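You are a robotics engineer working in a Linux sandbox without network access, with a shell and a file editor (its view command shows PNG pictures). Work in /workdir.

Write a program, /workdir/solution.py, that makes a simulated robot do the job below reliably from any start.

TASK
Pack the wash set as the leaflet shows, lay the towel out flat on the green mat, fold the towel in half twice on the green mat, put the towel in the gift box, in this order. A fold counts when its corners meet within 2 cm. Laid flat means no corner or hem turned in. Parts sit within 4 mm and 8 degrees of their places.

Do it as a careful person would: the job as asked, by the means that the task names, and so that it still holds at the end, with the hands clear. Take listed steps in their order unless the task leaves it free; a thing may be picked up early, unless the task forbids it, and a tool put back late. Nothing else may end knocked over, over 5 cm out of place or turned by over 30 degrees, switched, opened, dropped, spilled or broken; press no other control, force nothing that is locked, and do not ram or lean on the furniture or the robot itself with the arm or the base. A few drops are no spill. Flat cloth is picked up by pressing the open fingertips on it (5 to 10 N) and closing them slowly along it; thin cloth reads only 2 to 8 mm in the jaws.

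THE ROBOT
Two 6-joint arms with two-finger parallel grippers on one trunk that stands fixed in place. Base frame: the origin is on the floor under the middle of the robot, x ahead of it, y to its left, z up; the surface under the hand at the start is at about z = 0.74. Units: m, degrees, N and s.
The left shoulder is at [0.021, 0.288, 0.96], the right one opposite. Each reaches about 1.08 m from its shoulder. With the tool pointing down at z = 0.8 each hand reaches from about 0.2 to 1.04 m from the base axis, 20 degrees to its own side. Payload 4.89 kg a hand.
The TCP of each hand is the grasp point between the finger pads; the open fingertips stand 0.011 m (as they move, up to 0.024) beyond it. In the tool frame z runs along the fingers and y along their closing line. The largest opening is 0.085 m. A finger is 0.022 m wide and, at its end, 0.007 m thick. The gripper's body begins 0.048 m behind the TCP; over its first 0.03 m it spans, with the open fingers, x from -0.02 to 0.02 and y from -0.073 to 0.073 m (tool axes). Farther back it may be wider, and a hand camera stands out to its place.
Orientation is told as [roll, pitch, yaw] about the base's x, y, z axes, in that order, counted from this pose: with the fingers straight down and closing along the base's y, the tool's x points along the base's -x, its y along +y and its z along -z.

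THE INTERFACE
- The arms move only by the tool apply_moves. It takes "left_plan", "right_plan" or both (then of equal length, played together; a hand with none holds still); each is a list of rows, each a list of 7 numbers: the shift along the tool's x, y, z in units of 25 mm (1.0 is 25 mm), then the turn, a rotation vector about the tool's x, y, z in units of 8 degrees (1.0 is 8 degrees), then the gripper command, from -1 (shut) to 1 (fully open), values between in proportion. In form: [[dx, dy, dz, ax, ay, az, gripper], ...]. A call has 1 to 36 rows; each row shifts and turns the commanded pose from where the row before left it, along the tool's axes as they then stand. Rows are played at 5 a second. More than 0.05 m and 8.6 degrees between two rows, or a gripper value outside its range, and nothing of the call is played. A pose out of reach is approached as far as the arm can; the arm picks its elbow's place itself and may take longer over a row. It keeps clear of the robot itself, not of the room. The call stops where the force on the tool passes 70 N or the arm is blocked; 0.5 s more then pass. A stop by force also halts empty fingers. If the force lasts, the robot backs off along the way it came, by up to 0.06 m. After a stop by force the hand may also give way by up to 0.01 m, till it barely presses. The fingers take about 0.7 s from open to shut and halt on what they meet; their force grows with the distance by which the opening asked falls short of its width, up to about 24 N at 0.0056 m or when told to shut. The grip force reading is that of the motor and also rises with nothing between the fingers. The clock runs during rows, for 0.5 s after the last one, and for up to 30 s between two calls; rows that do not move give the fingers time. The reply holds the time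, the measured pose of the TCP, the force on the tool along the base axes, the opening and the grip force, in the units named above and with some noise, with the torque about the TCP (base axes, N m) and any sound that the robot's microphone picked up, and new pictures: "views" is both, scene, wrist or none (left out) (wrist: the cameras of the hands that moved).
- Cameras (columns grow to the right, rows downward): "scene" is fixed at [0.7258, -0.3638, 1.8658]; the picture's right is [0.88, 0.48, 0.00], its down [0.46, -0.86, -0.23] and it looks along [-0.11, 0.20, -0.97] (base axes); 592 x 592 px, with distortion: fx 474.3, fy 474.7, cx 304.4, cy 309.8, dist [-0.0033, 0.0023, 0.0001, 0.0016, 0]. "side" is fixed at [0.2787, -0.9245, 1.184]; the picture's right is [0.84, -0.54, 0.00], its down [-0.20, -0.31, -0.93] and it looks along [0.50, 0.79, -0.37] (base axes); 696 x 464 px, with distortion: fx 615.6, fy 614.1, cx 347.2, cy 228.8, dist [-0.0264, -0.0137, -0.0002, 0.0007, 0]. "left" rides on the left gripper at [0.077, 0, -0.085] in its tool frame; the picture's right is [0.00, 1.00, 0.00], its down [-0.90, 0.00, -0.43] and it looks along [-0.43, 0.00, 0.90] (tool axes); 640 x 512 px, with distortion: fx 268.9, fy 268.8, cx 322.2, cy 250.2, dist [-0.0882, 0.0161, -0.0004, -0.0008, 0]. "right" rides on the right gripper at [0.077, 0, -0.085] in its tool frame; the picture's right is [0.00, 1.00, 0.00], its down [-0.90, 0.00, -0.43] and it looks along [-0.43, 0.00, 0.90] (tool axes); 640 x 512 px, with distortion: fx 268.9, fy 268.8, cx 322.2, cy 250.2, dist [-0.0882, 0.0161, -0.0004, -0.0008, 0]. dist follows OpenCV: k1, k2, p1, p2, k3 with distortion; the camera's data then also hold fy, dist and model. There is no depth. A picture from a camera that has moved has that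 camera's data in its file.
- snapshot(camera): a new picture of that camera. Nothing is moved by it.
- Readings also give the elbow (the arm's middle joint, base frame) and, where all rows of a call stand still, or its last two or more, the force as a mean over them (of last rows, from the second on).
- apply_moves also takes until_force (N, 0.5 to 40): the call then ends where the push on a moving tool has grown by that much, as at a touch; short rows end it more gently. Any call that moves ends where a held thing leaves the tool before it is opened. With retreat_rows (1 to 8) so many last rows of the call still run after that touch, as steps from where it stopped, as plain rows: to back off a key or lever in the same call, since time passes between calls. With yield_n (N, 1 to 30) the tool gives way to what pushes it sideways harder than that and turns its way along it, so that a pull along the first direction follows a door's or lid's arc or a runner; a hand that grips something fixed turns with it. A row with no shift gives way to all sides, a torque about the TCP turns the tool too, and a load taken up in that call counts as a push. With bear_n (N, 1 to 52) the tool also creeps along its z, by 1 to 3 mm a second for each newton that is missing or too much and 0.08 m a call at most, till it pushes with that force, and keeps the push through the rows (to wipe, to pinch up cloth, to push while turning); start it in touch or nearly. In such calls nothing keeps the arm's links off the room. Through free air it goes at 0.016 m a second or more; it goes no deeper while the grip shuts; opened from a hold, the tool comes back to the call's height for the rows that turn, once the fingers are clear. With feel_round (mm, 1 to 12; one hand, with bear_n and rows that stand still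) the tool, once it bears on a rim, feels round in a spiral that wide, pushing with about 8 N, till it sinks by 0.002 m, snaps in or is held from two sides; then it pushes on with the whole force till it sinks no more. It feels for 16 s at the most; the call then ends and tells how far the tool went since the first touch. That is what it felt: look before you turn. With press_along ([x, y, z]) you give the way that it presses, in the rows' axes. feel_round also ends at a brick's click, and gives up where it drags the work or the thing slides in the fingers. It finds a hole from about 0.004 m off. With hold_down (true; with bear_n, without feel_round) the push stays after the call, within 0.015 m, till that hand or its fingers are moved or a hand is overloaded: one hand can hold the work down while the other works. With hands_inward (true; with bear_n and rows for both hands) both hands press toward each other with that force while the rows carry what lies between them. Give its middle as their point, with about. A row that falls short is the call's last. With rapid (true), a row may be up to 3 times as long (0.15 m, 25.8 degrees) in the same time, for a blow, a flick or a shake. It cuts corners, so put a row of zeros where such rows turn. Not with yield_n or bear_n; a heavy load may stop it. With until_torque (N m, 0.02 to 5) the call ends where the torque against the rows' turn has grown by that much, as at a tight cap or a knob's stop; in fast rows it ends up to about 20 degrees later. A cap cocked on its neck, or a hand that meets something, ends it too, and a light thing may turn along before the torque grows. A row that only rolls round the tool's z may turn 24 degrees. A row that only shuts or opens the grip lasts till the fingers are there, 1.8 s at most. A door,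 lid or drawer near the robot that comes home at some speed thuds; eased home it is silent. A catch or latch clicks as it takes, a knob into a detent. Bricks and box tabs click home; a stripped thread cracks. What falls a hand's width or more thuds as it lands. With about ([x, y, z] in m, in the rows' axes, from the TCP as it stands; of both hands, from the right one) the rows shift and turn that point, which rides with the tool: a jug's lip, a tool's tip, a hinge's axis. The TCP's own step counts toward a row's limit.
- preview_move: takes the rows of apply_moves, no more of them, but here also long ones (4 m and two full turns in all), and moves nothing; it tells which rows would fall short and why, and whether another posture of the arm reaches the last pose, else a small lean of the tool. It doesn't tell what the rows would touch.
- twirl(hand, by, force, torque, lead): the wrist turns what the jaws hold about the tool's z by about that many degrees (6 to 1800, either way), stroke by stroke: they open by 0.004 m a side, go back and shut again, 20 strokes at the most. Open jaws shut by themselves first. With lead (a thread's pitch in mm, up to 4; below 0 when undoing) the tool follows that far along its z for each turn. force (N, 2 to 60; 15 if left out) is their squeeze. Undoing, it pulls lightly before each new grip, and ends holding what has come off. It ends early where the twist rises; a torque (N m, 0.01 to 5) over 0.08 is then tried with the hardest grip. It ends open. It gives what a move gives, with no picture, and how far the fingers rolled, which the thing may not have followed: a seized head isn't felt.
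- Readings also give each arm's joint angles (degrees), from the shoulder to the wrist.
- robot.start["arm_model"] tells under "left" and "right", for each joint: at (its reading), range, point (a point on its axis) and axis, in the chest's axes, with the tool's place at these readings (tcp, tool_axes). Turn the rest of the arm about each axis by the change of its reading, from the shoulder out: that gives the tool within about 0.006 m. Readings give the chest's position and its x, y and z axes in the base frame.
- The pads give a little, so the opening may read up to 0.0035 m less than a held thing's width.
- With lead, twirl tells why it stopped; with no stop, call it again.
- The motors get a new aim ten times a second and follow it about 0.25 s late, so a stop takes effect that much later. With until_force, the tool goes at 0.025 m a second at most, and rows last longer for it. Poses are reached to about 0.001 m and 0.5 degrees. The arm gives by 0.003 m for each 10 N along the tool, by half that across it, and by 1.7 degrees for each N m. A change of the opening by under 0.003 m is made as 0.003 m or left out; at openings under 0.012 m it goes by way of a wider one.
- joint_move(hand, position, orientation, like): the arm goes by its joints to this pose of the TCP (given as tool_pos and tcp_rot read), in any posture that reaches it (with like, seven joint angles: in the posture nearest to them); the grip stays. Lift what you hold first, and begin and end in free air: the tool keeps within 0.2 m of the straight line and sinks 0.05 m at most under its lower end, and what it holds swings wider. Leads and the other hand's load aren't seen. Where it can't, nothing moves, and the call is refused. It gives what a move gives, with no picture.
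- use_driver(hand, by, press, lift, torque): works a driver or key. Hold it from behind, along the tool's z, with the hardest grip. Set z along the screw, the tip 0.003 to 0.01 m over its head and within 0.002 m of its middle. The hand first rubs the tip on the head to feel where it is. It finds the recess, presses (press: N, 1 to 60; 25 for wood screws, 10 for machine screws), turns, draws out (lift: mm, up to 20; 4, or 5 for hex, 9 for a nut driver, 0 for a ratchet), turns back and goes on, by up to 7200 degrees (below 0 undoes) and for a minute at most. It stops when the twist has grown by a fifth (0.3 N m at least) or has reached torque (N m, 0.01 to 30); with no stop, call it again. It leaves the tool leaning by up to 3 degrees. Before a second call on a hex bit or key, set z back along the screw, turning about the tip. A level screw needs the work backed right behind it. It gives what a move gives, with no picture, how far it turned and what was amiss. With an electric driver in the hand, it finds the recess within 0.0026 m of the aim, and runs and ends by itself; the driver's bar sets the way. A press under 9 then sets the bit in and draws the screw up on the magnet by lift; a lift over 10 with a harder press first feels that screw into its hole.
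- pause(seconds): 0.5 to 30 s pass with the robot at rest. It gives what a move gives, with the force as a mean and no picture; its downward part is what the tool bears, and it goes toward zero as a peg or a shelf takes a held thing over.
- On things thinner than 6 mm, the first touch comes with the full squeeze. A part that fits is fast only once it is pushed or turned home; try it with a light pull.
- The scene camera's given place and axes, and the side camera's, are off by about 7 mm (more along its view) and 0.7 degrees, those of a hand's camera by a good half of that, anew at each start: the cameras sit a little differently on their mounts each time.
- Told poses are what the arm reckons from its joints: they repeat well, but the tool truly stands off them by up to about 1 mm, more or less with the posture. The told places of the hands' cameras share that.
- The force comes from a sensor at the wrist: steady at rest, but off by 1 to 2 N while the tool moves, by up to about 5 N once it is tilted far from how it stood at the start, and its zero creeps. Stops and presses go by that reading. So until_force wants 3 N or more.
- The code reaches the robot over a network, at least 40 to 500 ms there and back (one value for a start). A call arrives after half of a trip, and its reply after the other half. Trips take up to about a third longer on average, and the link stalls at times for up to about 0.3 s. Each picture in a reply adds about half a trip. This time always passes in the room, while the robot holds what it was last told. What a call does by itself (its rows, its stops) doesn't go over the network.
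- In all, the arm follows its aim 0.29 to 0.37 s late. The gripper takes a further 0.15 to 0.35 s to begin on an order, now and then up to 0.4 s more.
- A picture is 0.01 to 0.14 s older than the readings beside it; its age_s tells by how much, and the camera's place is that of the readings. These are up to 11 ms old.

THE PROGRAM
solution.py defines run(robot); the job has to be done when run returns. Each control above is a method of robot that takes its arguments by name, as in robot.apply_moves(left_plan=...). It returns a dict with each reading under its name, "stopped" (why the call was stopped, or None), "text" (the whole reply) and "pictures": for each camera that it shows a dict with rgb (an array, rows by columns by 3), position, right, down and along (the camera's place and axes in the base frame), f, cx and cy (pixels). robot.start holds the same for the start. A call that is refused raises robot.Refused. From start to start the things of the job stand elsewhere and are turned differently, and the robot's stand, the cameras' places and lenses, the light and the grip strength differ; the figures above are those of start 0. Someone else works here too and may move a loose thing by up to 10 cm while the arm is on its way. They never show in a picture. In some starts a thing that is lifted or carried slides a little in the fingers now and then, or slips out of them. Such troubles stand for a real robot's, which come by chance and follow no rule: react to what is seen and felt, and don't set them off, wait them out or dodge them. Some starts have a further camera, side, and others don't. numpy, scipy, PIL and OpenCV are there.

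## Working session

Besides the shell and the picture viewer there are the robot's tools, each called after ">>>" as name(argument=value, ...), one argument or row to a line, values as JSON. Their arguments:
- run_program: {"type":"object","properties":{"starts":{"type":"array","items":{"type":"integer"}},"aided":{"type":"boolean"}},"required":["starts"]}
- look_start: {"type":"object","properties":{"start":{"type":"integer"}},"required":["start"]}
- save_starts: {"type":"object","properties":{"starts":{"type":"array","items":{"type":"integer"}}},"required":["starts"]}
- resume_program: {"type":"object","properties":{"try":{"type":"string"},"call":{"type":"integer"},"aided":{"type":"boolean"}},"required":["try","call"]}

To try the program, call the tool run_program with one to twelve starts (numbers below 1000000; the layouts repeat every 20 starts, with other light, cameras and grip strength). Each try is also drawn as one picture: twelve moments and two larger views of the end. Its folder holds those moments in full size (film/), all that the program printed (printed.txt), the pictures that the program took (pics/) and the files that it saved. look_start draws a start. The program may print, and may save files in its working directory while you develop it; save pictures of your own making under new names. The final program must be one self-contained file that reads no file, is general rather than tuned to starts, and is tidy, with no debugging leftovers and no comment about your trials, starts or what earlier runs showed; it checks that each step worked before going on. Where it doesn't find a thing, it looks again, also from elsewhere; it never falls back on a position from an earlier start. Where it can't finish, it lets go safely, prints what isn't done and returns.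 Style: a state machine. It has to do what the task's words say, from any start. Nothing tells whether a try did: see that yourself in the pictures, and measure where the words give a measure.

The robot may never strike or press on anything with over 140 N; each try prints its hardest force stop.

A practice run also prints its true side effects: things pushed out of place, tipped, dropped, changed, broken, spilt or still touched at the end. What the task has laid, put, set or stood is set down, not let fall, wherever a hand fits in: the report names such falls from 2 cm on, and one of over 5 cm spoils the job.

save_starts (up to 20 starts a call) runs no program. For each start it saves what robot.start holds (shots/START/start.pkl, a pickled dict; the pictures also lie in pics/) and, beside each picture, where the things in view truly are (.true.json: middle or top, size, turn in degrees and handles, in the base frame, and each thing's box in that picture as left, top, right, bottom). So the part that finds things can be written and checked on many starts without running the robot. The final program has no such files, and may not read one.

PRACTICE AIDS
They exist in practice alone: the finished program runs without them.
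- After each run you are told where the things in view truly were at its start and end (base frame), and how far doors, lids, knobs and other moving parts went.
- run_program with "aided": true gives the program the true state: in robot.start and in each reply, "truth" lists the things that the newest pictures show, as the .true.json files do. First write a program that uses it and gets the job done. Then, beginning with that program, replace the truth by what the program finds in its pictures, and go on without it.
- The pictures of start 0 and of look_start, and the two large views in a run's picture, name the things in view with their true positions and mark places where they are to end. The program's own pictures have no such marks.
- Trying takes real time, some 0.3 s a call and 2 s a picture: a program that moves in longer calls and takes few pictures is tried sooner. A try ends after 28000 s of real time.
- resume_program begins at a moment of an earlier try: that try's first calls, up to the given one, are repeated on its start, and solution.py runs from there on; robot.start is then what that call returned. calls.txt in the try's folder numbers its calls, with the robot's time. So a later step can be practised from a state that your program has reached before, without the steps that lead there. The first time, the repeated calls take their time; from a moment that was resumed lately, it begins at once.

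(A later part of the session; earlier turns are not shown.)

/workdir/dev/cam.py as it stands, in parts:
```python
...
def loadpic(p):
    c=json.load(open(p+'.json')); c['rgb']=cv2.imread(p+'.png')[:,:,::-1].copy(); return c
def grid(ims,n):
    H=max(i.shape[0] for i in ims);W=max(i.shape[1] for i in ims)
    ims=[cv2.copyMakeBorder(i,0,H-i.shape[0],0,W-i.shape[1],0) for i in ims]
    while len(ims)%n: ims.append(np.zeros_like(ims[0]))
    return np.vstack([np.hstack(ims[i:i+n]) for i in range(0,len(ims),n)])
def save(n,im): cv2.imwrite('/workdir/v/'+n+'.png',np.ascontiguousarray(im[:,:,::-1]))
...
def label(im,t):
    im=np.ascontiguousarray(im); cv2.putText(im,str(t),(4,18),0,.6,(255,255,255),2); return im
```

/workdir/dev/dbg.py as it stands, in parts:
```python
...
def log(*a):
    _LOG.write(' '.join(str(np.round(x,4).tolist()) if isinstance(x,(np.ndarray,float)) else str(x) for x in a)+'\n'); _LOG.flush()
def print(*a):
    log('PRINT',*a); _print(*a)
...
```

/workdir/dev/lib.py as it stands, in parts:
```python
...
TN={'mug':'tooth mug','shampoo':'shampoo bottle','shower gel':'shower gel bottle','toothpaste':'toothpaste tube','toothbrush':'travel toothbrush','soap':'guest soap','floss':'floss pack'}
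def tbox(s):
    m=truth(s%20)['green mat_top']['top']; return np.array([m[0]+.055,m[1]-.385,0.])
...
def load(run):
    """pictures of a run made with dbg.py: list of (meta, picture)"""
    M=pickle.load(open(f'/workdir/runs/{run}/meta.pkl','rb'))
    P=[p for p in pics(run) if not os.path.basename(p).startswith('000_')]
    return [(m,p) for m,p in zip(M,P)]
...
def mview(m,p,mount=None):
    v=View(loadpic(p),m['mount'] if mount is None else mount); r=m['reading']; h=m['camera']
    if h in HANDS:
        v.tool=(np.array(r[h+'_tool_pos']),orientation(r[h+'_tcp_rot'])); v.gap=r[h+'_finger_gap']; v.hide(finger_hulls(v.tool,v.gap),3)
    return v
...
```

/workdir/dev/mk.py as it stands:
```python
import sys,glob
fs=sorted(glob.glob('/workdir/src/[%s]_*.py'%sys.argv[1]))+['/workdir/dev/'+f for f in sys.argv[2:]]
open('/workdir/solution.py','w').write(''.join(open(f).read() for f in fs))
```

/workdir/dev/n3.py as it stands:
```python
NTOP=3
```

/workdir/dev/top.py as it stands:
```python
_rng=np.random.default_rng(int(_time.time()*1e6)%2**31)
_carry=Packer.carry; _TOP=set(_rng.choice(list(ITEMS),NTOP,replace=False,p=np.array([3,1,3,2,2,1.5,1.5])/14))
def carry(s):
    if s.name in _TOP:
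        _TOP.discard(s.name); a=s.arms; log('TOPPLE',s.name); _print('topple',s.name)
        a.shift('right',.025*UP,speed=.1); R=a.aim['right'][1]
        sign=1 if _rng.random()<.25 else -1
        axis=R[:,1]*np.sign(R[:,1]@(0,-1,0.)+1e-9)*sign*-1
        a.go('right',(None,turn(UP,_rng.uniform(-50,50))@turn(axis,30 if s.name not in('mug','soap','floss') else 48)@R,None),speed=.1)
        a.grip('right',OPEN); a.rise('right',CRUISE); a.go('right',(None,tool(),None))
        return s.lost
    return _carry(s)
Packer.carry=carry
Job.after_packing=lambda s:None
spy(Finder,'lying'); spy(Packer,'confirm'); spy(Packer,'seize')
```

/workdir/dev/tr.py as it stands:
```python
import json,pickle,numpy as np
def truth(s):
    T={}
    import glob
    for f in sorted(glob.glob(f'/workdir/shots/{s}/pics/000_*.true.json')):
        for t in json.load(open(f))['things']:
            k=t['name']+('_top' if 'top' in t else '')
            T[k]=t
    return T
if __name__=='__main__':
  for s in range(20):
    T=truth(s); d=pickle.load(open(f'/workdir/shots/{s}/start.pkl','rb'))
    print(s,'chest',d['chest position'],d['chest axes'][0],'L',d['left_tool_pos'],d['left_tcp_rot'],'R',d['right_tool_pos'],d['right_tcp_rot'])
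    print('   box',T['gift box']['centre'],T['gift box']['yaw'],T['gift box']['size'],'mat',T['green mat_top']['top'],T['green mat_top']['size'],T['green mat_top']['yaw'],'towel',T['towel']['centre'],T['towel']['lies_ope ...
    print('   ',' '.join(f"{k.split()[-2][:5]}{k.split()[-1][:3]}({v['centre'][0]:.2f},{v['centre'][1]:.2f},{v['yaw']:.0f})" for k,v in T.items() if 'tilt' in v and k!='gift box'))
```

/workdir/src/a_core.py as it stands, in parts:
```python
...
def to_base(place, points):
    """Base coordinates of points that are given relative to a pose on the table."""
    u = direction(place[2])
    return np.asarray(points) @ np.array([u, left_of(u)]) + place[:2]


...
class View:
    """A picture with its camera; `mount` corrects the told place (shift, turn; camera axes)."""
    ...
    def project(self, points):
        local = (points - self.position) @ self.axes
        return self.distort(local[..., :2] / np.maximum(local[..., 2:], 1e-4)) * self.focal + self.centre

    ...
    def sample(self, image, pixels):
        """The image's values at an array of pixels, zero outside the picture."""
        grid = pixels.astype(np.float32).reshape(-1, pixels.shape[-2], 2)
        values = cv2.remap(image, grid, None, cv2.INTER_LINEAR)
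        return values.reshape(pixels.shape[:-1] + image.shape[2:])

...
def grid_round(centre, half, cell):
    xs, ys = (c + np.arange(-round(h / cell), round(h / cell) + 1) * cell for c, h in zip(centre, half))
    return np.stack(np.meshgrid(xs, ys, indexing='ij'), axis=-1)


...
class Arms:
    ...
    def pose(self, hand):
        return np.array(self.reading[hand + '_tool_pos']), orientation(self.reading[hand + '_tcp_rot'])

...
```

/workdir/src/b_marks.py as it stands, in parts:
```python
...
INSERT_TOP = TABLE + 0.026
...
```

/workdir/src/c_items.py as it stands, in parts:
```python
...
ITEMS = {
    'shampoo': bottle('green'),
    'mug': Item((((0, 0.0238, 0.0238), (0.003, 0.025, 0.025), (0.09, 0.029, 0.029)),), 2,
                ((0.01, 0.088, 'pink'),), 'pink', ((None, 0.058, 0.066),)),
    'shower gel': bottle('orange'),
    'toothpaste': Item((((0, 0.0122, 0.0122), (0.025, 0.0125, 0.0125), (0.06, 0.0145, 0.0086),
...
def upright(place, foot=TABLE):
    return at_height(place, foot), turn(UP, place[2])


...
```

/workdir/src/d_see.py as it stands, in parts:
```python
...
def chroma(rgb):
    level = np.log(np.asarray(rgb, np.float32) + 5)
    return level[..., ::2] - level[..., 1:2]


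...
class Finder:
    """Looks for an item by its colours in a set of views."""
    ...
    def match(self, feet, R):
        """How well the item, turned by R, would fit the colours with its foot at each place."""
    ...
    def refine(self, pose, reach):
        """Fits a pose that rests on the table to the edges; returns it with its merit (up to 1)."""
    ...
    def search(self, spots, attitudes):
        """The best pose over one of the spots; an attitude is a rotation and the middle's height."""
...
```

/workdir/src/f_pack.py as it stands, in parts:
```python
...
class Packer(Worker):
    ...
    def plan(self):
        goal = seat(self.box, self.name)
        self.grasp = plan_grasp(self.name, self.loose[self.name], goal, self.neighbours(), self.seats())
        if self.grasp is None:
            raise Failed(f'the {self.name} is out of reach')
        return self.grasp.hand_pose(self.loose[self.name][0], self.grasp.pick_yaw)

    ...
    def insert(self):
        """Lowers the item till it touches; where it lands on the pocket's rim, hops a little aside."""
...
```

>>> run_program(
  starts=[3,6,10,14,9,13,4,11],
  aided=true,
)

```text
start 3: the program ran to its end; ended at 798 s after 244 calls; force stops 0; side effects: none; picture: runs/020_start3/film.png
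truly, at the start (base frame, m): tooth mug middle [0.508, -0.223, 0.785], turned 44.0 degrees; shampoo bottle middle [0.55, -0.039, 0.786], turned -28.0 degrees; shower gel bottle middle [0.571, -0.312, 0.786], turned -108.0 degrees; toothpaste tube middle [0.513, -0.37, 0.793], turned -112.0 degrees; travel toothbrush middle [0.506, -0.127, 0.797], turned -116.0 degrees; guest soap middle [0.721, -0.423, 0.773], turned 87.0 degrees; floss pack middle [0.547, -0.119, 0.769], turned -96.0 degrees; towel middle [0.605, 0.449, 0.758], its own corners [[0.61, 0.538, 0.744], [0.655, 0.422, 0.743], [0.535, 0.32, 0.745], [0.532, 0.512, 0.743]], 37% lying open; green mat top [0.67, 0.205, 0.742], turned -90.0 degrees; gift box top [0.725, -0.118, 0.744], turned -90.0 degrees; gift box middle [0.725, -0.18, 0.76], turned -90.0 degrees
truly, at the end (base frame, m): tooth mug middle [0.793, -0.258, 0.789], turned 44.0 degrees; shampoo bottle middle [0.793, -0.322, 0.79], turned -159.0 degrees; shower gel bottle middle [0.717, -0.323, 0.79], turned -108.0 degrees; toothpaste tube middle [0.555, 0.084, 0.795], turned -130.0 degrees; travel toothbrush middle [0.717, -0.281, 0.801], turned -90.0 degrees; guest soap middle [0.721, -0.423, 0.773], turned 87.0 degrees; floss pack middle [0.547, -0.119, 0.769], turned -96.0 degrees; towel middle [0.605, 0.449, 0.758], its own corners [[0.61, 0.538, 0.744], [0.655, 0.422, 0.743], [0.535, 0.32, 0.745], [0.532, 0.512, 0.743]], 37% lying open; green mat top [0.67, 0.205, 0.742], turned -90.0 degrees; gift box top [0.725, -0.118, 0.744], turned -90.0 degrees
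topple shampoo
topple toothpaste
Stopped: could not find the wash set. Not done: pack the toothpaste, pack the floss, pack the soap, lay the towel flat, fold the towel twice, put the towel in the gift box.
survey*15 choose_item*18 take*6 carry*6 lost*2 insert*4 set_down*4 check_seat*4 find_clearing*2 pick_up*2 lay_aside*2 stand_up*2

start 6: the program ran to its end; ended at 606 s after 186 calls; force stops 0; side effects: ws gel on the floor; picture: runs/020_start6/film.png
truly, at the start (base frame, m): tooth mug middle [0.733, -0.352, 0.785], turned -85.0 degrees; shampoo bottle middle [0.695, -0.163, 0.786], turned 81.0 degrees; shower gel bottle middle [0.674, -0.274, 0.786], turned -60.0 degrees; toothpaste tube middle [0.71, -0.028, 0.793], turned 147.0 degrees; travel toothbrush middle [0.778, -0.254, 0.797], turned -75.0 degrees; guest soap middle [0.717, -0.218, 0.773], turned 161.0 degrees; floss pack middle [0.769, -0.111, 0.769], turned 48.0 degrees; towel middle [0.81, 0.483, 0.758], its own corners [[0.809, 0.573, 0.744], [0.863, 0.461, 0.743], [0.746, 0.35, 0.745], [0.732, 0.545, 0.744]], 37% lying open; green mat top [0.87, 0.205, 0.742], turned -90.0 degrees; gift box top [0.925, -0.118, 0.744], turned -90.0 degrees; gift box middle [0.925, -0.18, 0.76], turned -90.0 degrees
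truly, at the end (base frame, m): tooth mug middle [0.993, -0.258, 0.789], turned -35.0 degrees; shampoo bottle middle [0.993, -0.323, 0.79], turned 120.0 degrees; shower gel bottle middle [0.623, -0.307, 0.016], turned 77.0 degrees; toothpaste tube middle [0.918, -0.241, 0.797], turned 90.0 degrees; travel toothbrush middle [0.918, -0.282, 0.801], turned -90.0 degrees; guest soap middle [0.717, -0.218, 0.773], turned 161.0 degrees; floss pack middle [0.769, -0.111, 0.769], turned 48.0 degrees; towel middle [0.81, 0.483, 0.758], its own corners [[0.809, 0.573, 0.744], [0.863, 0.461, 0.743], [0.746, 0.35, 0.745], [0.732, 0.545, 0.744]], 37% lying open; green mat top [0.87, 0.205, 0.742], turned -90.0 degrees; gift box top [0.925, -0.118, 0.744], turned -90.0 degrees
topple shower gel
topple toothpaste
Stopped: could not take the toothpaste. Not done: pack the shower gel, pack the toothpaste, pack the floss, pack the soap, lay the towel flat, fold the towel twice, put the towel in the gift box.
survey*9 choose_item*12 approach*11 take*6 carry*6 insert*4 set_down*4 check_seat*4 lost*2

start 10: the program ran to its end; ended at 942 s after 330 calls; force stops 0; side effects: none; picture: runs/020_start10/film.png
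truly, at the start (base frame, m): tooth mug middle [0.539, -0.594, 0.785], turned -151.0 degrees; shampoo bottle middle [0.567, -0.229, 0.786], turned -111.0 degrees; shower gel bottle middle [0.515, -0.516, 0.786], turned 114.0 degrees; toothpaste tube middle [0.565, -0.458, 0.793], turned 6.0 degrees; travel toothbrush middle [0.572, -0.418, 0.797], turned -90.0 degrees; guest soap middle [0.495, -0.367, 0.773], turned 89.0 degrees; floss pack middle [0.551, -0.332, 0.769], turned -15.0 degrees; towel middle [0.699, 0.331, 0.757], its own corners [[0.663, 0.415, 0.744], [0.757, 0.329, 0.742], [0.693, 0.193, 0.745], [0.589, 0.366, 0.744]], 37% lying open; green mat top [0.67, 0.005, 0.742], turned -90.0 degrees; gift box top [0.725, -0.318, 0.744], turned -90.0 degrees; gift box middle [0.725, -0.38, 0.76], turned -90.0 degrees
truly, at the end (base frame, m): tooth mug middle [0.791, -0.458, 0.789], turned -152.0 degrees; shampoo bottle middle [0.791, -0.522, 0.79], turned 127.0 degrees; shower gel bottle middle [0.715, -0.525, 0.79], turned -84.0 degrees; toothpaste tube middle [0.597, -0.481, 0.749], turned 177.0 degrees; travel toothbrush middle [0.602, -0.369, 0.748], turned 2.0 degrees; guest soap middle [0.495, -0.367, 0.773], turned 89.0 degrees; floss pack middle [0.56, -0.295, 0.748], turned -15.0 degrees; towel middle [0.699, 0.331, 0.757], its own corners [[0.663, 0.415, 0.744], [0.757, 0.329, 0.742], [0.693, 0.193, 0.745], [0.589, 0.366, 0.744]], 37% lying open; green mat top [0.67, 0.005, 0.742], turned -90.0 degrees; gift box top [0.723, -0.318, 0.744], turned -90.0 degrees
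topple shampoo
topple shower gel
Stopped: could not stand the toothpaste up. Not done: pack the toothpaste, pack the toothbrush, pack the floss, pack the soap, lay the towel flat, fold the towel twice, put the towel in the gift box.
survey*11 choose_item*14 lost*4 insert*4 set_down*3 check_seat*3 find_clearing*9 pick_up*8 lay_aside*2 stand_up*2

start 14: the program ran to its end; ended at 738 s after 317 calls; force stops 0; side effects: none; picture: runs/020_start14/film.png
truly, at the start (base frame, m): tooth mug middle [0.695, -0.58, 0.785], turned 9.0 degrees; shampoo bottle middle [0.676, -0.471, 0.786], turned 70.0 degrees; shower gel bottle middle [0.656, -0.201, 0.786], turned -176.0 degrees; toothpaste tube middle [0.711, -0.295, 0.793], turned 126.0 degrees; travel toothbrush middle [0.735, -0.412, 0.797], turned -74.0 degrees; guest soap middle [0.688, -0.361, 0.773], turned 112.0 degrees; floss pack middle [0.66, -0.262, 0.769], turned -84.0 degrees; towel middle [0.852, 0.294, 0.758], its own corners [[0.854, 0.385, 0.744], [0.904, 0.27, 0.743], [0.781, 0.162, 0.745], [0.776, 0.355, 0.743]], 38% lying open; green mat top [0.82, 0.005, 0.742], turned -90.0 degrees; gift box top [0.875, -0.318, 0.744], turned -90.0 degrees
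truly, at the end (base frame, m): tooth mug middle [0.958, -0.46, 0.789], turned 8.0 degrees; shampoo bottle middle [0.957, -0.524, 0.79], turned 102.0 degrees; shower gel bottle middle [0.882, -0.526, 0.79], turned -176.0 degrees; toothpaste tube middle [0.882, -0.443, 0.797], turned 90.0 degrees; travel toothbrush middle [0.881, -0.483, 0.801], turned -89.0 degrees; guest soap middle [0.816, -0.458, 0.777], turned 90.0 degrees; floss pack middle [0.816, -0.521, 0.773], turned 91.0 degrees; towel middle [0.852, 0.294, 0.758], its own corners [[0.854, 0.385, 0.744], [0.904, 0.27, 0.743], [0.781, 0.162, 0.745], [0.776, 0.355, 0.743]], 38% lying open; green mat top [0.82, 0.005, 0.742], turned -90.0 degrees; gift box top [0.89, -0.32, 0.744], turned -90.0 degrees; gift box middle [0.89, -0.382, 0.76], turned -90.0 degrees; leaflet middle [1.167, -0.324, 0.873], turned -85.0 degrees
topple shampoo
topple toothbrush
topple floss
survey*7 choose_item*14 approach*11 take*11 carry*10 lost*3 find_clearing*5 pick_up*5 lay_aside*4 stand_up*4

start 9: the program ran to its end; ended at 747 s after 357 calls; force stops 0; side effects: none; picture: runs/020_start9/film.png
truly, at the start (base frame, m): tooth mug middle [0.651, -0.5, 0.785], turned -124.0 degrees; shampoo bottle middle [0.614, -0.181, 0.786], turned -1.0 degrees; shower gel bottle middle [0.65, -0.424, 0.786], turned 74.0 degrees; toothpaste tube middle [0.636, -0.259, 0.793], turned 7.0 degrees; travel toothbrush middle [0.664, -0.344, 0.797], turned -105.0 degrees; guest soap middle [0.612, -0.316, 0.773], turned -79.0 degrees; floss pack middle [0.563, -0.175, 0.769], turned 88.0 degrees; towel middle [0.742, 0.357, 0.757], its own corners [[0.73, 0.445, 0.744], [0.798, 0.341, 0.743], [0.687, 0.219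, 0.745], [0.655, 0.413, 0.743]], 37% lying open; green mat top [0.77, 0.055, 0.742], turned -90.0 degrees; gift box top [0.825, -0.268, 0.744], turned -90.0 degrees; gift box middle [0.825, -0.33, 0.76], turned -90.0 degrees; leaflet middle [1.079, -0.238, 0.873], turned -97.0 degrees
truly, at the end (base frame, m): tooth mug middle [0.893, -0.396, 0.789], turned -164.0 degrees; shampoo bottle middle [0.892, -0.459, 0.79], turned -2.0 degrees; shower gel bottle middle [0.815, -0.461, 0.79], turned -172.0 degrees; toothpaste tube middle [0.844, -0.417, 0.775], turned -168.0 degrees; travel toothbrush middle [0.816, -0.419, 0.801], turned -90.0 degrees; guest soap middle [0.751, -0.393, 0.777], turned -90.0 degrees; floss pack middle [0.75, -0.456, 0.773], turned 90.0 degrees; towel middle [0.742, 0.357, 0.757], its own corners [[0.73, 0.445, 0.744], [0.798, 0.341, 0.743], [0.687, 0.219, 0.745], [0.655, 0.413, 0.743]], 37% lying open; green mat top [0.77, 0.055, 0.742], turned -90.0 degrees; gift box top [0.825, -0.255, 0.744], turned -90.0 degrees; gift box middle [0.825, -0.317, 0.76], turned -90.0 degrees; leaflet middle [1.079, -0.238, 0.873], turned -97.0 degrees
topple shower gel
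topple toothbrush
topple soap
survey*5 choose_item*12 approach*11 take*11 carry*11 insert*8 lost*4 find_clearing*3 pick_up*3 lay_aside*3 stand_up*3

start 13: the program ran to its end; ended at 993 s after 453 calls; force stops 0; side effects: none; picture: runs/020_start13/film.png
truly, at the start (base frame, m): tooth mug middle [0.645, -0.449, 0.785], turned 163.0 degrees; shampoo bottle middle [0.639, -0.366, 0.786], turned 60.0 degrees; shower gel bottle middle [0.657, -0.193, 0.786], turned 41.0 degrees; toothpaste tube middle [0.593, -0.114, 0.793], turned -73.0 degrees; travel toothbrush middle [0.686, -0.305, 0.797], turned -102.0 degrees; guest soap middle [0.591, -0.187, 0.773], turned -156.0 degrees; floss pack middle [0.597, -0.279, 0.769], turned 142.0 degrees; towel middle [0.709, 0.383, 0.757], its own corners [[0.68, 0.471, 0.745], [0.767, 0.373, 0.743], [0.686, 0.24, 0.745], [0.612, 0.422, 0.744]], 38% lying open; green mat top [0.77, 0.105, 0.742], turned -90.0 degrees; gift box top [0.825, -0.218, 0.744], turned -90.0 degrees; gift box middle [0.825, -0.28, 0.76], turned -90.0 degrees
truly, at the end (base frame, m): tooth mug middle [0.893, -0.359, 0.789], turned 163.0 degrees; shampoo bottle middle [0.894, -0.423, 0.79], turned -18.0 degrees; shower gel bottle middle [0.818, -0.424, 0.79], turned 42.0 degrees; toothpaste tube middle [0.817, -0.342, 0.797], turned -90.0 degrees; travel toothbrush middle [0.817, -0.382, 0.801], turned -90.0 degrees; guest soap middle [0.751, -0.357, 0.777], turned 90.0 degrees; floss pack middle [0.752, -0.419, 0.773], turned 90.0 degrees; towel middle [0.709, 0.383, 0.757], its own corners [[0.68, 0.471, 0.745], [0.767, 0.373, 0.743], [0.686, 0.24, 0.745], [0.612, 0.422, 0.744]], 38% lying open; green mat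 top [0.77, 0.105, 0.742], turned -90.0 degrees; gift box top [0.825, -0.218, 0.744], turned -90.0 degrees
topple shampoo
topple toothbrush
topple soap
Stopped: could not stand the soap up. Not done: pack the soap, lay the towel flat, fold the towel twice, put the towel in the gift box.
survey*14 choose_item*20 approach*13 take*11 carry*11 lost*4 insert*8 find_clearing*9 pick_up*8 lay_aside*3 stand_up*3

start 4: the program ran to its end; ended at 834 s after 354 calls; force stops 0; side effects: none; picture: runs/020_start4/film.png
truly, at the start (base frame, m): tooth mug middle [0.687, -0.471, 0.785], turned -111.0 degrees; shampoo bottle middle [0.653, -0.11, 0.786], turned 24.0 degrees; shower gel bottle middle [0.645, -0.347, 0.786], turned -9.0 degrees; toothpaste tube middle [0.725, -0.211, 0.793], turned -164.0 degrees; travel toothbrush middle [0.676, -0.3, 0.797], turned -93.0 degrees; guest soap middle [0.629, -0.163, 0.773], turned -10.0 degrees; floss pack middle [0.714, -0.15, 0.769], turned 143.0 degrees; towel middle [0.801, 0.359, 0.759], its own corners [[0.825, 0.445, 0.744], [0.838, 0.321, 0.742], [0.7, 0.261, 0.745], [0.755, 0.454, 0.743]], 37% lying open; green mat top [0.82, 0.105, 0.742], turned -90.0 degrees; gift box top [0.875, -0.218, 0.744], turned -90.0 degrees
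truly, at the end (base frame, m): tooth mug middle [0.943, -0.359, 0.789], turned 162.0 degrees; shampoo bottle middle [0.944, -0.422, 0.79], turned 23.0 degrees; shower gel bottle middle [0.867, -0.425, 0.79], turned 20.0 degrees; toothpaste tube middle [0.868, -0.341, 0.797], turned 90.0 degrees; travel toothbrush middle [0.866, -0.382, 0.801], turned -90.0 degrees; guest soap middle [0.8, -0.357, 0.777], turned 90.0 degrees; floss pack middle [0.802, -0.419, 0.773], turned 90.0 degrees; towel middle [0.801, 0.359, 0.759], its own corners [[0.825, 0.445, 0.744], [0.838, 0.321, 0.742], [0.7, 0.261, 0.745], [0.755, 0.454, 0.743]], 37% lying open; green mat top [0.82, 0.105, 0.742], turned -90.0 degrees; gift box top [0.875, -0.218, 0.744], turned -90.0 degrees
topple mug
topple shower gel
topple soap
Stopped: could not take the soap. Not done: pack the soap, lay the towel flat, fold the towel twice, put the towel in the gift box.
survey*13 choose_item*19 approach*15 take*11 carry*10 lost*3 find_clearing*7 pick_up*7 lay_aside*3 stand_up*3

start 11: the program ran to its end; ended at 798 s after 303 calls; force stops 0; side effects: none; picture: runs/020_start11/film.png
truly, at the start (base frame, m): tooth mug middle [0.809, -0.554, 0.785], turned -83.0 degrees; shampoo bottle middle [0.721, -0.149, 0.787], turned 100.0 degrees; shower gel bottle middle [0.716, -0.397, 0.786], turned -8.0 degrees; toothpaste tube middle [0.692, -0.474, 0.793], turned -76.0 degrees; travel toothbrush middle [0.767, -0.403, 0.797], turned -77.0 degrees; guest soap middle [0.749, -0.299, 0.773], turned 10.0 degrees; floss pack middle [0.694, -0.217, 0.769], turned -75.0 degrees; towel middle [0.841, 0.357, 0.758], its own corners [[0.846, 0.446, 0.744], [0.891, 0.331, 0.743], [0.768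, 0.228, 0.745], [0.768, 0.422, 0.744]], 37% lying open; green mat top [0.87, 0.055, 0.742], turned -90.0 degrees; gift box top [0.925, -0.268, 0.744], turned -90.0 degrees; gift box middle [0.925, -0.33, 0.76], turned -90.0 degrees
truly, at the end (base frame, m): tooth mug middle [0.993, -0.407, 0.789], turned -76.0 degrees; shampoo bottle middle [0.994, -0.472, 0.79], turned 99.0 degrees; shower gel bottle middle [0.917, -0.474, 0.79], turned 6.0 degrees; toothpaste tube middle [0.916, -0.392, 0.797], turned -90.0 degrees; travel toothbrush middle [0.917, -0.433, 0.801], turned -90.0 degrees; guest soap middle [0.851, -0.406, 0.777], turned 90.0 degrees; floss pack middle [0.851, -0.469, 0.773], turned 90.0 degrees; towel middle [0.841, 0.357, 0.758], its own corners [[0.846, 0.446, 0.744], [0.891, 0.331, 0.743], [0.768, 0.228, 0.745], [0.768, 0.422, 0.744]], 37% lying open; green mat top [0.87, 0.055, 0.742], turned -90.0 degrees; gift box top [0.925, -0.268, 0.744], turned -90.0 degrees; gift box middle [0.925, -0.33, 0.76], turned -90.0 degrees; leaflet middle [1.216, -0.3, 0.873], turned -96.0 degrees
topple mug
topple toothpaste
topple floss
survey*7 choose_item*14 approach*11 take*10 carry*10 lost*4 find_clearing*5 pick_up*5 lay_aside*4 stand_up*3
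```

```bash
cd /workdir
cat > dev/rs.py <<'E'
"""compact log of the packing: rs.py run_start [from_line_regex]"""
import sys,re,pickle,numpy as np
from lib import TN
for r in sys.argv[1:]:
    M=pickle.load(open(f'/workdir/runs/{r}/meta.pkl','rb')); out=[]; name=None; cur=''; on=0; last=None
    for l in open(f'/workdir/runs/{r}/log.txt'):
        w=l.split()
        if w[0]=='STATE':
            st=w[1]; name=' '.join(w[2:])
            if st in('survey','approach','find_clearing') : out.append(cur); cur=''
            if st not in('choose_item','take','carry','set_down'): cur+=' '+st+(':'+name if st in('approach','find_clearing') else '')
        elif w[0]=='TOPPLE': cur+=' TOPPLE'
        elif w[0] in('confirm','seize') and w[1]=='False': cur+=' !'+w[0]
        elif w[0]=='lying': cur+=' L'+l.strip().split(',')[-1][:4]
        elif w[0]=='standing': cur+=' s'+l.strip().split(',')[-1][1:4]
        elif w[0]=='refine' and st=='check_seat': cur+=' '+w[-1][:4]
        elif w[0].startswith('[') and 'stopped' in l and not(w[0] in('[insert]','[set_down]','[put_down]') and 'as was asked' in l):
            cur+=' '+w[0]+('LEFT' if 'left the tool' in l else 'touch z=%s'%re.search(r'p=\[.*?, .*?, (.*?)\]',l).group(1))
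        elif w[0]=='[seize]' and 'gf=0.' not in l: cur+=' g'+re.search(r'gap=0.0(\d+)',l).group(1)
        elif w[0]=='look' and st=='pick_up':
            t=M[int(w[1])-1]['truth'].get(TN[name]); cur+=f" #{w[1]}@{t['centre']}"
        elif w[0]=='look' and st=='stand_up': cur+=f' #{w[1]}'
    out.append(cur); print('==',r)
    for o in out:
        if re.fullmatch(r' approach:[\w ]+? g\d+ insert check_seat 0\.\d+',o) or o==last or not o: continue
        print(o[:260]); last=o
E
cd dev; python3 rs.py 020_start3 020_start6 020_start10 020_start14 | awk '!/^ survey/ || n++<1000' | cut -c1-210
```

```text
== 020_start3
 find_box calibrate
 survey s.36 s.33 s.32 s.43 s.34 s.36 s.43
 approach:shampoo g317 TOPPLE lost
 survey s.07 L0.43 s.31 s.36 s.48 s.33 s.37 s.36
 find_clearing:shampoo pick_up #17@[0.522, -0.042, 0.756] g317 lay_aside stand_up #18 g32
 approach:toothpaste g088 TOPPLE lost
 survey s.18 L0.29 s.30 s.42 s.40
 find_clearing:toothpaste pick_up #36@[0.485, -0.4, 0.749] g299 lay_aside stand_up #37 g317
 approach:toothpaste !confirm
 survey s.06 L0.09 s.36 s.39
 survey s.13 L0.08 s.37 s.41
 survey s.11 L0.09 s.43 s.37
 survey s.09 L0.09 s.37 s.43
 survey s.07 L0.11 s.37 s.38
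 survey s.12 L0.09 s.43 s.39
 survey s.07 L0.09 s.36 s.39
 survey s.12 L0.08 s.38 s.40
 survey s.09 L0.09 s.43 s.37
 survey s.08 L0.09 s.37 s.42
 survey s.07 L0.08 s.36 s.37
 survey
== 020_start6
 find_box calibrate
 survey s.32 s.33 s.32 s.40 s.31 s.43 s.36
 approach:shower gel g316 TOPPLE lost
 survey s.02 L0.01 s.39 s.30 s.42 s.37
 approach:toothpaste g092 TOPPLE lost
 survey s.02 L0.01 s.09 L0.28 s.31 s.38 s.40
 find_clearing:toothpaste pick_up #29@[0.746, -0.053, 0.749] g268 lay_aside stand_up #30 g316
 approach:toothpaste !confirm
 survey s.01 L0.00 s.13 L0.10 s.42 s.37
 survey s.02 L0.01 s.15 L0.08 s.43 s.39
 survey s.02 L0.01 s.20 L0.18 s.41 s.36
 approach:toothpaste !confirm
 survey s.01 L0.01 s.31 s.43 s.36
 approach:toothpaste !confirm
 survey s.02 L0.01 s.22 s.41 s.37
 approach:toothpaste !confirm
 survey s.02 L0.01 s.23 s.38 s.40
 approach:toothpaste
== 020_start10
 find_box calibrate
 survey s.39 s.31 s.35 s.41 s.33 s.39 s.31
 approach:shampoo g32 TOPPLE lost
 survey s.07 L0.32 s.29 s.37 s.36 s.33 s.39 s.43
 find_clearing:shampoo pick_up #17@[0.541, -0.283, 0.756] g32 lay_aside stand_up #18 g317
 approach:shampoo g317 [carry]LEFT lost
 survey s.33 s.33 s.31 s.32 s.38 s.30
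 approach:shower gel g317 TOPPLE lost
 survey s.07 L0.29 s.42 s.35 s.38 s.32
 approach:toothpaste g365 insert put_back [put_back]touch z=0.8419 lost
 survey s.07 L0.31 s.10 L0.24 s.13 L0.15 s.19 L0.47 s.39
 find_clearing:shower gel pick_up #38@[0.534, -0.537, 0.756] g317 lay_aside stand_up #39 g317
 find_clearing:toothpaste pick_up #45@[0.597, -0.481, 0.749] [seize]touch z=0.8004 !seize
 survey s.12 L0.23 s.11 L0.13 s.20 L0.47 s.32
 find_clearing:toothpaste pick_up #50@[0.597, -0.481, 0.749] [seize]touch z=0.7894 !seize
 survey s.10 L0.25 s.15 L0.36 s.19 L0.46 s.30
 find_clearing:toothpaste pick_up #55@[0.597, -0.481, 0.749] [seize]touch z=0.801 !seize
 survey s.09 L0.23 s.11 L0.18 s.22 s.39
 find_clearing:toothpaste pick_up #60@[0.597, -0.481, 0.749] [seize]touch z=0.7892 !seize
 survey s.11 L0.22 s.11 L0.21 s.21 s.31
 find_clearing:toothpaste pick_up #65@[0.597, -0.481, 0.749] [seize]touch z=0.8012 !seize
 survey s.11 L0.25 s.13 L0.36 s.15 L0.45 s.31
 find_clearing:toothpaste pick_up #70@[0.597, -0.481, 0.749] [seize]touch z=0.7889 !seize
 survey s.10 L0.23 s.14 L0.20 s.20 L0.47 s.38
 find_clearing:toothpaste
== 020_start14
 find_box calibrate
 survey s.40 s.37 s.36 s.38 s.34 s.39 s.42
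 approach:shampoo g319 TOPPLE lost
 survey s.09 L0.42 s.36 s.33 s.37 s.35 s.41 s.39
 find_clearing:shampoo pick_up #17@[0.703, -0.476, 0.756] g317 lay_aside stand_up #18 g317
 approach:toothbrush g161 TOPPLE lost
 survey s.13 L0.24 s.38 s.35
 find_clearing:toothbrush pick_up #36@[0.73, -0.44, 0.75] g161 lay_aside stand_up #37 !confirm
 survey s.10 L0.35 s.36 s.37
 find_clearing:toothbrush pick_up #42@[0.726, -0.138, 0.752] g161 lay_aside stand_up #43 g161
 approach:floss g363 TOPPLE lost
 survey s.21 s.33
 approach:floss !seize
 survey s.15 L0.22 s.34
 find_clearing:floss pick_up #61@[0.656, -0.27, 0.748] [seize]touch z=0.7772 !seize
 survey s.19 L0.47
 find_clearing:floss pick_up #66@[0.656, -0.27, 0.748] g363 lay_aside stand_up #67 g363
 approach:floss g167 insert check_seat 0.35 <lambda>
```

```bash
cd /workdir/dev; python3 rs.py 020_start9 020_start13 020_start4 020_start11 | cut -c1-190 | grep -v "find_box\|== x"
```

```text
== 020_start9
 survey s.36 s.37 s.37 s.29 s.35 s.45 s.36
 approach:shower gel g318 TOPPLE lost
 survey s.06 L0.41 s.31 s.37 s.44 s.40
 approach:toothbrush g159 TOPPLE lost
 survey s.07 L0.39 s.12 L0.31 s.43 s.42
 find_clearing:shower gel pick_up #29@[0.633, -0.48, 0.756] g318 lay_aside stand_up #30 g314
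 approach:shower gel g314 insert put_back [put_back]touch z=0.8153 lost
 survey s.33 s.11 L0.34 s.45 s.38
 find_clearing:toothbrush pick_up #42@[0.648, -0.354, 0.748] g2 lay_aside stand_up #43 g2
 approach:soap g511 TOPPLE lost
 survey s.19 L0.45
 find_clearing:soap pick_up #57@[0.604, -0.308, 0.751] g507 lay_aside stand_up #58 g511
 approach:soap g507 insert check_seat 0.29 <lambda>
== 020_start13
 survey s.33 s.32 s.32 s.26 s.31 s.35 s.31
 approach:shampoo g319 TOPPLE lost
 survey s.07 L0.39 s.34 s.31 s.27 s.30 s.38 s.32
 find_clearing:shampoo pick_up #17@[0.645, -0.339, 0.756] g315 lay_aside stand_up #18 g315
 approach:toothbrush g16 TOPPLE lost
 survey s.13 L0.25 s.35 s.38
 find_clearing:toothbrush pick_up #36@[0.644, -0.33, 0.75] g16 lay_aside stand_up #37 g16
 approach:toothbrush g199 insert put_back [put_back]touch z=0.8519 lost
 survey s.30 s.35 s.31
 approach:soap g511 TOPPLE lost
 survey s.18 L0.31
 find_clearing:soap pick_up #57@[0.59, -0.199, 0.751] g507 lay_aside stand_up #58 g507
 survey s.13 L0.14
 find_clearing:soap pick_up #67@[0.751, -0.357, 0.777] [seize]touch z=0.8267 !seize
 survey s.21
 approach:soap !confirm
 survey s.14 L0.16
 find_clearing:soap pick_up #76@[0.751, -0.357, 0.777] !confirm
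 survey s.13 L0.12
 survey s.19 L0.14
 approach:soap !confirm
 survey s.15 L0.16
 find_clearing:soap pick_up #88@[0.751, -0.357, 0.777] !confirm
 survey s.14 L0.15
 find_clearing:soap pick_up #93@[0.751, -0.357, 0.777] !confirm
 survey s.20 L0.21
 find_clearing:soap pick_up #98@[0.751, -0.357, 0.777] !confirm
 survey s.14 L0.16
 find_clearing:soap
== 020_start4
 survey s.21 s.31 s.30 s.32 s.27 s.37 s.41
 approach:mug g572 TOPPLE lost
 survey s.12 L0.46 s.30 s.36 s.31 s.37 s.32
 find_clearing:mug pick_up #17@[0.658, -0.486, 0.767] g54 lay_aside stand_up #18 g553
 approach:shower gel g317 TOPPLE lost
 survey s.07 L0.34 s.33 s.39 s.30 s.35
 find_clearing:shower gel pick_up #36@[0.671, -0.339, 0.756] g317 lay_aside stand_up #37 g317
 approach:soap g508 TOPPLE lost
 survey s.22
 approach:soap !seize
 survey s.25
 approach:soap !confirm
 survey s.19 L0.31
 find_clearing:soap pick_up #59@[0.627, -0.162, 0.751] g511 lay_aside stand_up #60 g508
 survey s.23
 approach:soap !confirm
 survey s.16 L0.18
 find_clearing:soap pick_up #73@[0.8, -0.357, 0.777] [seize]touch z=0.8271 !seize
 survey s.13 L0.15
 find_clearing:soap pick_up #78@[0.8, -0.357, 0.777] [seize]touch z=0.8323 !seize
 survey s.21
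 approach:soap !confirm
 survey s.15 L0.16
 find_clearing:soap pick_up #87@[0.8, -0.357, 0.777] !confirm
 survey s.15 L0.15
 find_clearing:soap pick_up #92@[0.8, -0.357, 0.777] [seize]touch z=0.8325 !seize
 survey s.24
 approach:soap
== 020_start11
 survey s.23 s.30 s.34 s.36 s.31 s.38 s.36
 approach:mug g567 TOPPLE lost
 survey s.10 L0.44 s.35 s.39 s.35 s.39 s.40
 find_clearing:mug pick_up #17@[0.77, -0.571, 0.767] g533 lay_aside [lay_aside]LEFT lost
 survey s.12 L0.45 s.37 s.28 s.36 s.39 s.36
 find_clearing:mug pick_up #22@[0.759, -0.569, 0.767] g542 lay_aside stand_up #23 g555
 approach:toothpaste g087 TOPPLE lost
 survey s.08 L0.31 s.34 s.36 s.41
 find_clearing:toothpaste pick_up #41@[0.727, -0.454, 0.749] g301 lay_aside stand_up #42 g316
 approach:toothpaste !confirm
 survey s.15 L0.09 s.38 s.35
 approach:floss g363 TOPPLE lost
 survey s.11 L0.26 s.40
 find_clearing:floss pick_up #60@[0.693, -0.218, 0.748] [seize]touch z=0.7782 !seize
 survey s.18 L0.45
 find_clearing:floss pick_up #65@[0.693, -0.218, 0.748] g363 lay_aside stand_up #66 g363
 approach:floss g167 insert check_seat 0.37 <lambda>
```

```bash
cd /workdir/dev; cat > /tmp/h.py <<'E'
import sys; sys.path.insert(0,'/workdir/dev')
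from lib import *
def crop(r,k,name,size=230,zoom=1.6):
    m,p=load(r)[k-1]; v=mview(m,p); c=v.project(np.array(m['truth'][TN[name]]['centre'])); o=c-size/2/zoom
    return label(cv2.warpAffine(v.rgb,np.array([[zoom,0,-o[0]*zoom],[0,zoom,-o[1]*zoom]],float),(size,size),flags=cv2.INTER_CUBIC),f'{r[9:]} #{k} {m["tag"][:7]}')
if __name__=='__main__':
  ims=[crop('020_start3',k,'toothpaste') for k in(36,37,38,40,41,44)]+[crop('020_start4',k,'soap') for k in(6,59,60,61,64,67)]+[crop('020_start13',k,'soap') for k in(6,57,58,59,62,64)]
  save('a',grid(ims,6))
E
cp /tmp/h.py crop.py; python3 /tmp/h.py; grep -n "STATE put_back" ../runs/020_start9/log.txt ../runs/020_start13/log.txt ../runs/020_start10/log.txt
```

```text
../runs/020_start9/log.txt:350:STATE put_back shower gel
../runs/020_start13/log.txt:422:STATE put_back toothbrush
../runs/020_start10/log.txt:343:STATE put_back toothpaste
```

View /workdir/v/a.png

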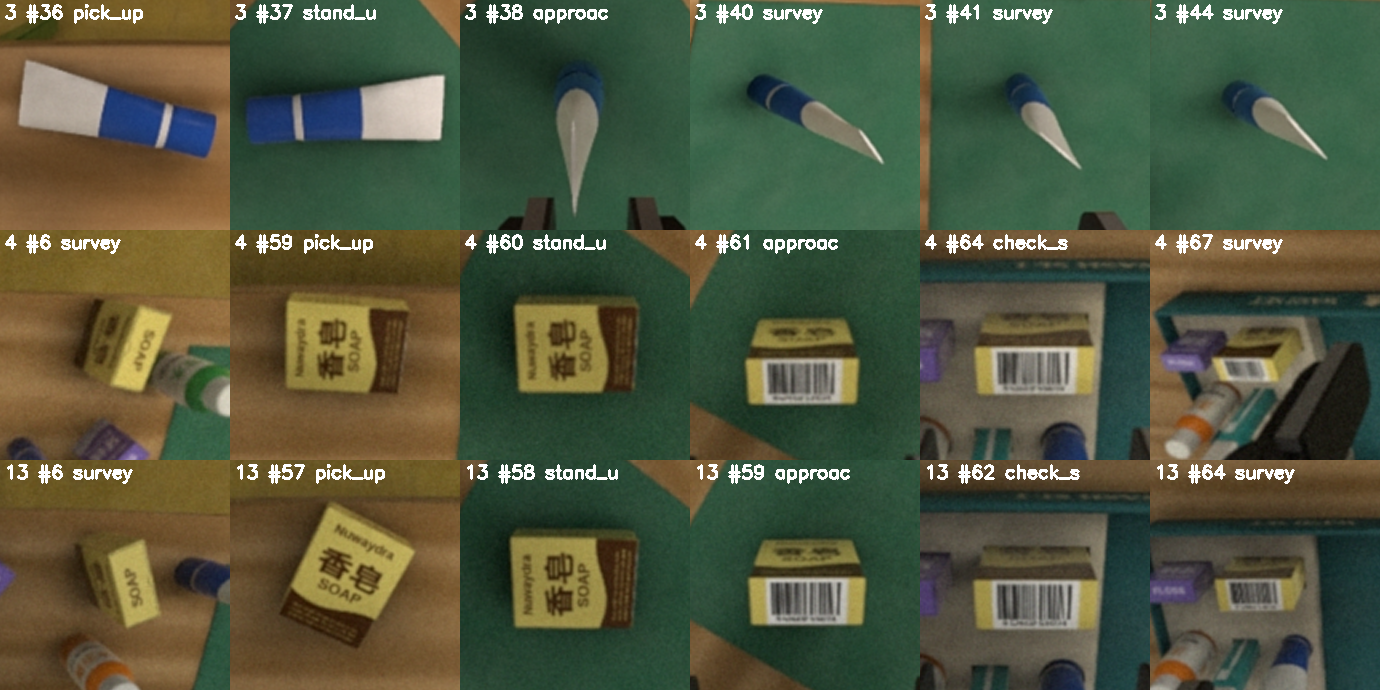

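```bash
cd /workdir/runs; for x in "020_start9 350" "020_start13 422" "020_start10 343"; do set -- $x; echo == $1; awk -v n=$2 'NR>n-95 && NR<n+3' $1/log.txt | awk '/STATE approach/{f=1} f' | grep -v "STATE\|look" | awk '/\[insert\]/{k++; if(k>4 && k%12!=0) next} 1' | sed 's/stopped in row.*changed by.*/TOUCH/; s/ t=[0-9.\/]*//; s/gf=.* //' | cut -c1-150; done
```

```text
== 020_start9
    plan_grasp Grasp(width=0.032, height=0.046, tilt=0, pick_yaw=0, put_yaw=0)
  [approach] r p=[0.6537, -0.0599, 0.8994] r=[0.0, 0.1, 0.2] F=[-0.1, -0.6, 0.2] gap=0.0429 
    refine orange [-0.7092, -0.4045, 0.0] 0.3997
    confirm True
    plan_grasp Grasp(width=0.032, height=0.046, tilt=0, pick_yaw=0, put_yaw=0)
  [seize] r p=[0.6528, -0.0602, 0.8994] r=[0.0, 0.1, 0.2] F=[0.1, -0.2, -0.1] gap=0.0429 
  [seize] r p=[0.6522, -0.06, 0.8117] r=[0.0, 0.1, 0.2] F=[-0.1, -0.3, 0.2] gap=0.0429 
  [seize] r p=[0.6522, -0.06, 0.8118] r=[0.0, 0.1, 0.2] F=[-0.1, 0.0, 0.4] gap=0.0314 
    seize True
  [carry] r p=[0.6522, -0.0601, 0.9372] r=[0.0, 0.1, 0.2] F=[-0.2, 0.0, -1.1] gap=0.0314 
  [carry] r p=[0.7566, -0.4742, 0.9372] r=[0.0, 0.1, 0.2] F=[-0.5, 0.3, -0.7] gap=0.0314 
    fit_mark ([0.8251, -0.3294, 0.2294],[],1.000)
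    track_box True
  [carry] r p=[0.8174, -0.4729, 0.8759] r=[0.0, 0.1, 0.2] F=[-0.6, 0.1, -0.5] gap=0.0314 
    held [-0.5, -0.1, -0.1] [0.1, 0.8, 0.0] 0.4987337
    held [-0.9, -0.0, -0.9] [0.1, 0.6, 0.0] 0.50465995
    fit_mark ([0.8252, -0.3295, 0.0743],[],0.970)
    track_box True
  [insert] r p=[0.8195, -0.4811, 0.8608] r=[0.5, -1.0, -0.5] F=[0.8, -15.0, 30.4] gap=0.0314 
  [insert] r p=[0.8209, -0.4813, 0.8604] r=[0.6, -1.2, -0.5] F=[-1.0, -0.6, 3.4] gap=0.0314 TOUCH
  [insert] r p=[0.8213, -0.4813, 0.8618] r=[0.5, -1.1, -0.5] F=[-0.2, -0.9, 0.4] gap=0.0314 
  [insert] r p=[0.8212, -0.481, 0.8614] r=[0.5, -1.1, -0.5] F=[-0.5, -0.7, 0.2] gap=0.0314 TOUCH
  [insert] r p=[0.8188, -0.4822, 0.8574] r=[0.5, -1.1, -0.5] F=[-0.6, 0.0, -0.6] gap=0.0314 TOUCH
  [insert] r p=[0.8178, -0.4797, 0.8498] r=[0.5, -1.1, -0.5] F=[0.0, -0.3, 0.9] gap=0.0314 TOUCH
  [insert] r p=[0.8188, -0.4822, 0.8531] r=[0.5, -1.2, -0.5] F=[-0.5, 0.1, 1.3] gap=0.0314 TOUCH
  [insert] r p=[0.8212, -0.4774, 0.8529] r=[0.5, -1.1, -0.5] F=[-0.6, -0.1, 1.2] gap=0.0314 TOUCH
  [insert] r p=[0.8217, -0.4836, 0.8531] r=[0.5, -1.1, -0.5] F=[-0.3, 0.0, 0.8] gap=0.0314 TOUCH
  [put_back] r p=[0.6513, -0.0605, 0.832] r=[0.2, 0.3, -0.1] F=[-0.1, 0.0, -0.1] gap=0.0314 
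  [put_back] r p=[0.6515, -0.0602, 0.8153] r=[0.2, 0.2, -0.1] F=[0.2, -0.2, 0.9] gap=0.0314 TOUCH
== 020_start13
    plan_grasp Grasp(width=0.016, height=0.085, tilt=0, pick_yaw=np.float64(34.55647662554466), put_yaw=np.float64(90.34527264485587))
  [approach] r p=[0.68, -0.0512, 0.9] r=[-0.2, 0.0, 0.0] F=[0.4, 0.4, 0.1] gap=0.0391 
  [approach] r p=[0.6537, -0.0111, 0.8999] r=[0.2, 0.0, 34.7] F=[0.5, -0.1, -0.1] gap=0.026 
    refine teal [0.2237, -4.4249, 0.0] 0.1411
    confirm True
    plan_grasp Grasp(width=0.016, height=0.085, tilt=0, pick_yaw=np.float64(33.73888895517695), put_yaw=np.float64(90.34527264485587))
  [seize] r p=[0.6537, -0.0157, 0.8996] r=[0.2, 0.0, 33.7] F=[0.1, 0.6, 0.2] gap=0.026 
  [seize] r p=[0.6542, -0.0159, 0.8516] r=[0.2, 0.0, 33.7] F=[0.1, 0.5, 0.3] gap=0.026 
  [seize] r p=[0.6542, -0.0157, 0.8518] r=[-0.3, 0.1, 33.7] F=[0.4, 0.3, 0.7] gap=0.0199 
    seize True
  [carry] r p=[0.6542, -0.0158, 0.9778] r=[-0.3, 0.2, 33.7] F=[0.3, 0.3, -0.4] gap=0.0199 
  [carry] r p=[0.7581, -0.3829, 0.9779] r=[0.1, 0.0, 90.3] F=[0.1, 0.5, 0.3] gap=0.0199 
    fit_mark ([0.8258, -0.2804, 0.2386],[],0.973)
    track_box True
  [carry] r p=[0.8189, -0.3819, 0.9161] r=[0.0, 0.1, 90.2] F=[0.1, 0.5, 0.2] gap=0.0199 
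    held [4.2, -0.0, 0.1] [0.2, -1.7, 0.2] 0.39529586
    held [2.9, -0.1, -3.7] [0.1, 4.7, 0.2] 0.4696736
    fit_mark ([0.8256, -0.2807, 0.2915],[],0.952)
    track_box True
  [insert] r p=[0.818, -0.3702, 0.8868] r=[-0.3, 4.6, 90.2] F=[-0.2, 1.1, 0.4] gap=0.0199 
  [insert] r p=[0.8182, -0.3702, 0.8761] r=[-0.4, 4.6, 90.2] F=[0.1, 0.8, 1.5] gap=0.0199 TOUCH
  [insert] r p=[0.8191, -0.3699, 0.8787] r=[-0.3, 4.6, 90.2] F=[0.2, 1.1, 0.1] gap=0.0199 
  [insert] r p=[0.8191, -0.3699, 0.8762] r=[-0.3, 4.6, 90.2] F=[-0.1, 0.6, 1.1] gap=0.0199 TOUCH
  [insert] r p=[0.8172, -0.3705, 0.8762] r=[-0.3, 4.6, 90.2] F=[0.5, 0.7, 0.6] gap=0.0199 TOUCH
  [insert] r p=[0.816, -0.3689, 0.8762] r=[-0.3, 4.6, 90.2] F=[0.7, 0.9, 1.1] gap=0.0199 TOUCH
  [insert] r p=[0.8164, -0.3702, 0.8763] r=[-0.3, 4.6, 90.2] F=[0.3, 1.1, 1.0] gap=0.0199 TOUCH
  [insert] r p=[0.8194, -0.3654, 0.876] r=[-0.3, 4.6, 90.2] F=[0.4, 0.4, 1.0] gap=0.0199 TOUCH
  [insert] r p=[0.8194, -0.3714, 0.8762] r=[-0.3, 4.6, 90.2] F=[0.7, 0.9, 0.7] gap=0.0199 TOUCH
  [put_back] r p=[0.6559, -0.0159, 0.8744] r=[0.2, 0.2, 33.8] F=[-0.1, 0.5, 0.5] gap=0.0199 
  [put_back] r p=[0.6561, -0.0157, 0.8519] r=[-0.3, 0.3, 33.8] F=[0.4, 0.8, 1.2] gap=0.0199 TOUCH
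== 020_start10
```

```bash
cd /workdir/dev; cat > /tmp/h.py <<'E'
import sys; sys.path.insert(0,'/workdir/dev')
from lib import *
def white_run(r):
    L=load(r); mount=[m for m,p in L if m['tag'].startswith('survey')][0]['mount']; cal=[p for m,p in L if m['tag'].startswith('calibrate')]
    v=View(loadpic(cal[2]),mount)
    return chroma(np.median(v.plan(v.rgb,to_base(tbox(int(r.split('start')[1])),grid_round((0.025,-0.11),(0.006,0.04),0.002)),INSERT_TOP),axis=(0,1)))
if __name__=='__main__':
  r='020_start3'; L=load(r); w=white_run(r)
  for k in (5,6,7,38,40,41,44):
    m,p=L[k-1]; v=mview(m,p); t=m['truth']['toothpaste tube']; c=np.array(t['centre']); pose=upright([*c[:2],t['yaw']],c[2]-.053)
    f=Finder(ITEMS['toothpaste'],[v],w); P,N,isw=f.skin; P=pose[0]+P@pose[1].T; N=N@pose[1].T; fr=((v.position-P)*N).sum(1)/np.linalg.norm(v.position-P,axis=1)>.25
    rgb=v.sample(v.rgb,v.project(P)[None])[0]; ch=chroma(rgb)-w
    print(k,'blue',np.median(rgb[fr&~isw],0),np.round(np.median(ch[fr&~isw],0),2),'white',np.median(rgb[fr&isw],0),np.round(np.median(ch[fr&isw],0),2),'match %.2f'%f.match(pose[0][None],pose[1])[0],'merit %.2f'%f.refine(pose,1)[1])
E
cp /tmp/h.py t36.py; python3 t36.py
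```

```text
5 blue [nan nan nan] [nan nan] white [139. 127. 112.] [-0.01  0.05] match 0.19 merit 0.24
6 blue [40.  43.  64.5] [-0.13  0.56] white [150. 136. 123.] [-0.02  0.07] match 0.75 merit 0.42
7 blue [30. 35. 59.] [-0.2   0.62] white [122. 105.  92.] [-0.05  0.11] match 0.73 merit 0.49
38 blue [23. 43. 57.] [-0.71  0.43] white [112. 106.  89.] [-0.08  0.02] match 0.08 merit 0.14
40 blue [17. 38. 57.] [-0.79  0.58] white [126.5 118.  101. ] [-0.06  0.02] match 0.03 merit 0.11
41 blue [22.5 43.  57. ] [-0.71  0.43] white [131. 126. 112.] [-0.08  0.04] match 0.11 merit 0.20
44 blue [22.5 43.  59.5] [-0.71  0.45] white [120. 117.  98.] [-0.07  0.02] match 0.08 merit 0.19
numpy/_core/fromnumeric.py:3860: RuntimeWarning: Mean of empty slice.
  return _methods._mean(a, axis=axis, dtype=dtype,
numpy/_core/_methods.py:136: RuntimeWarning: invalid value encountered in divide
  ret = um.true_divide(
```

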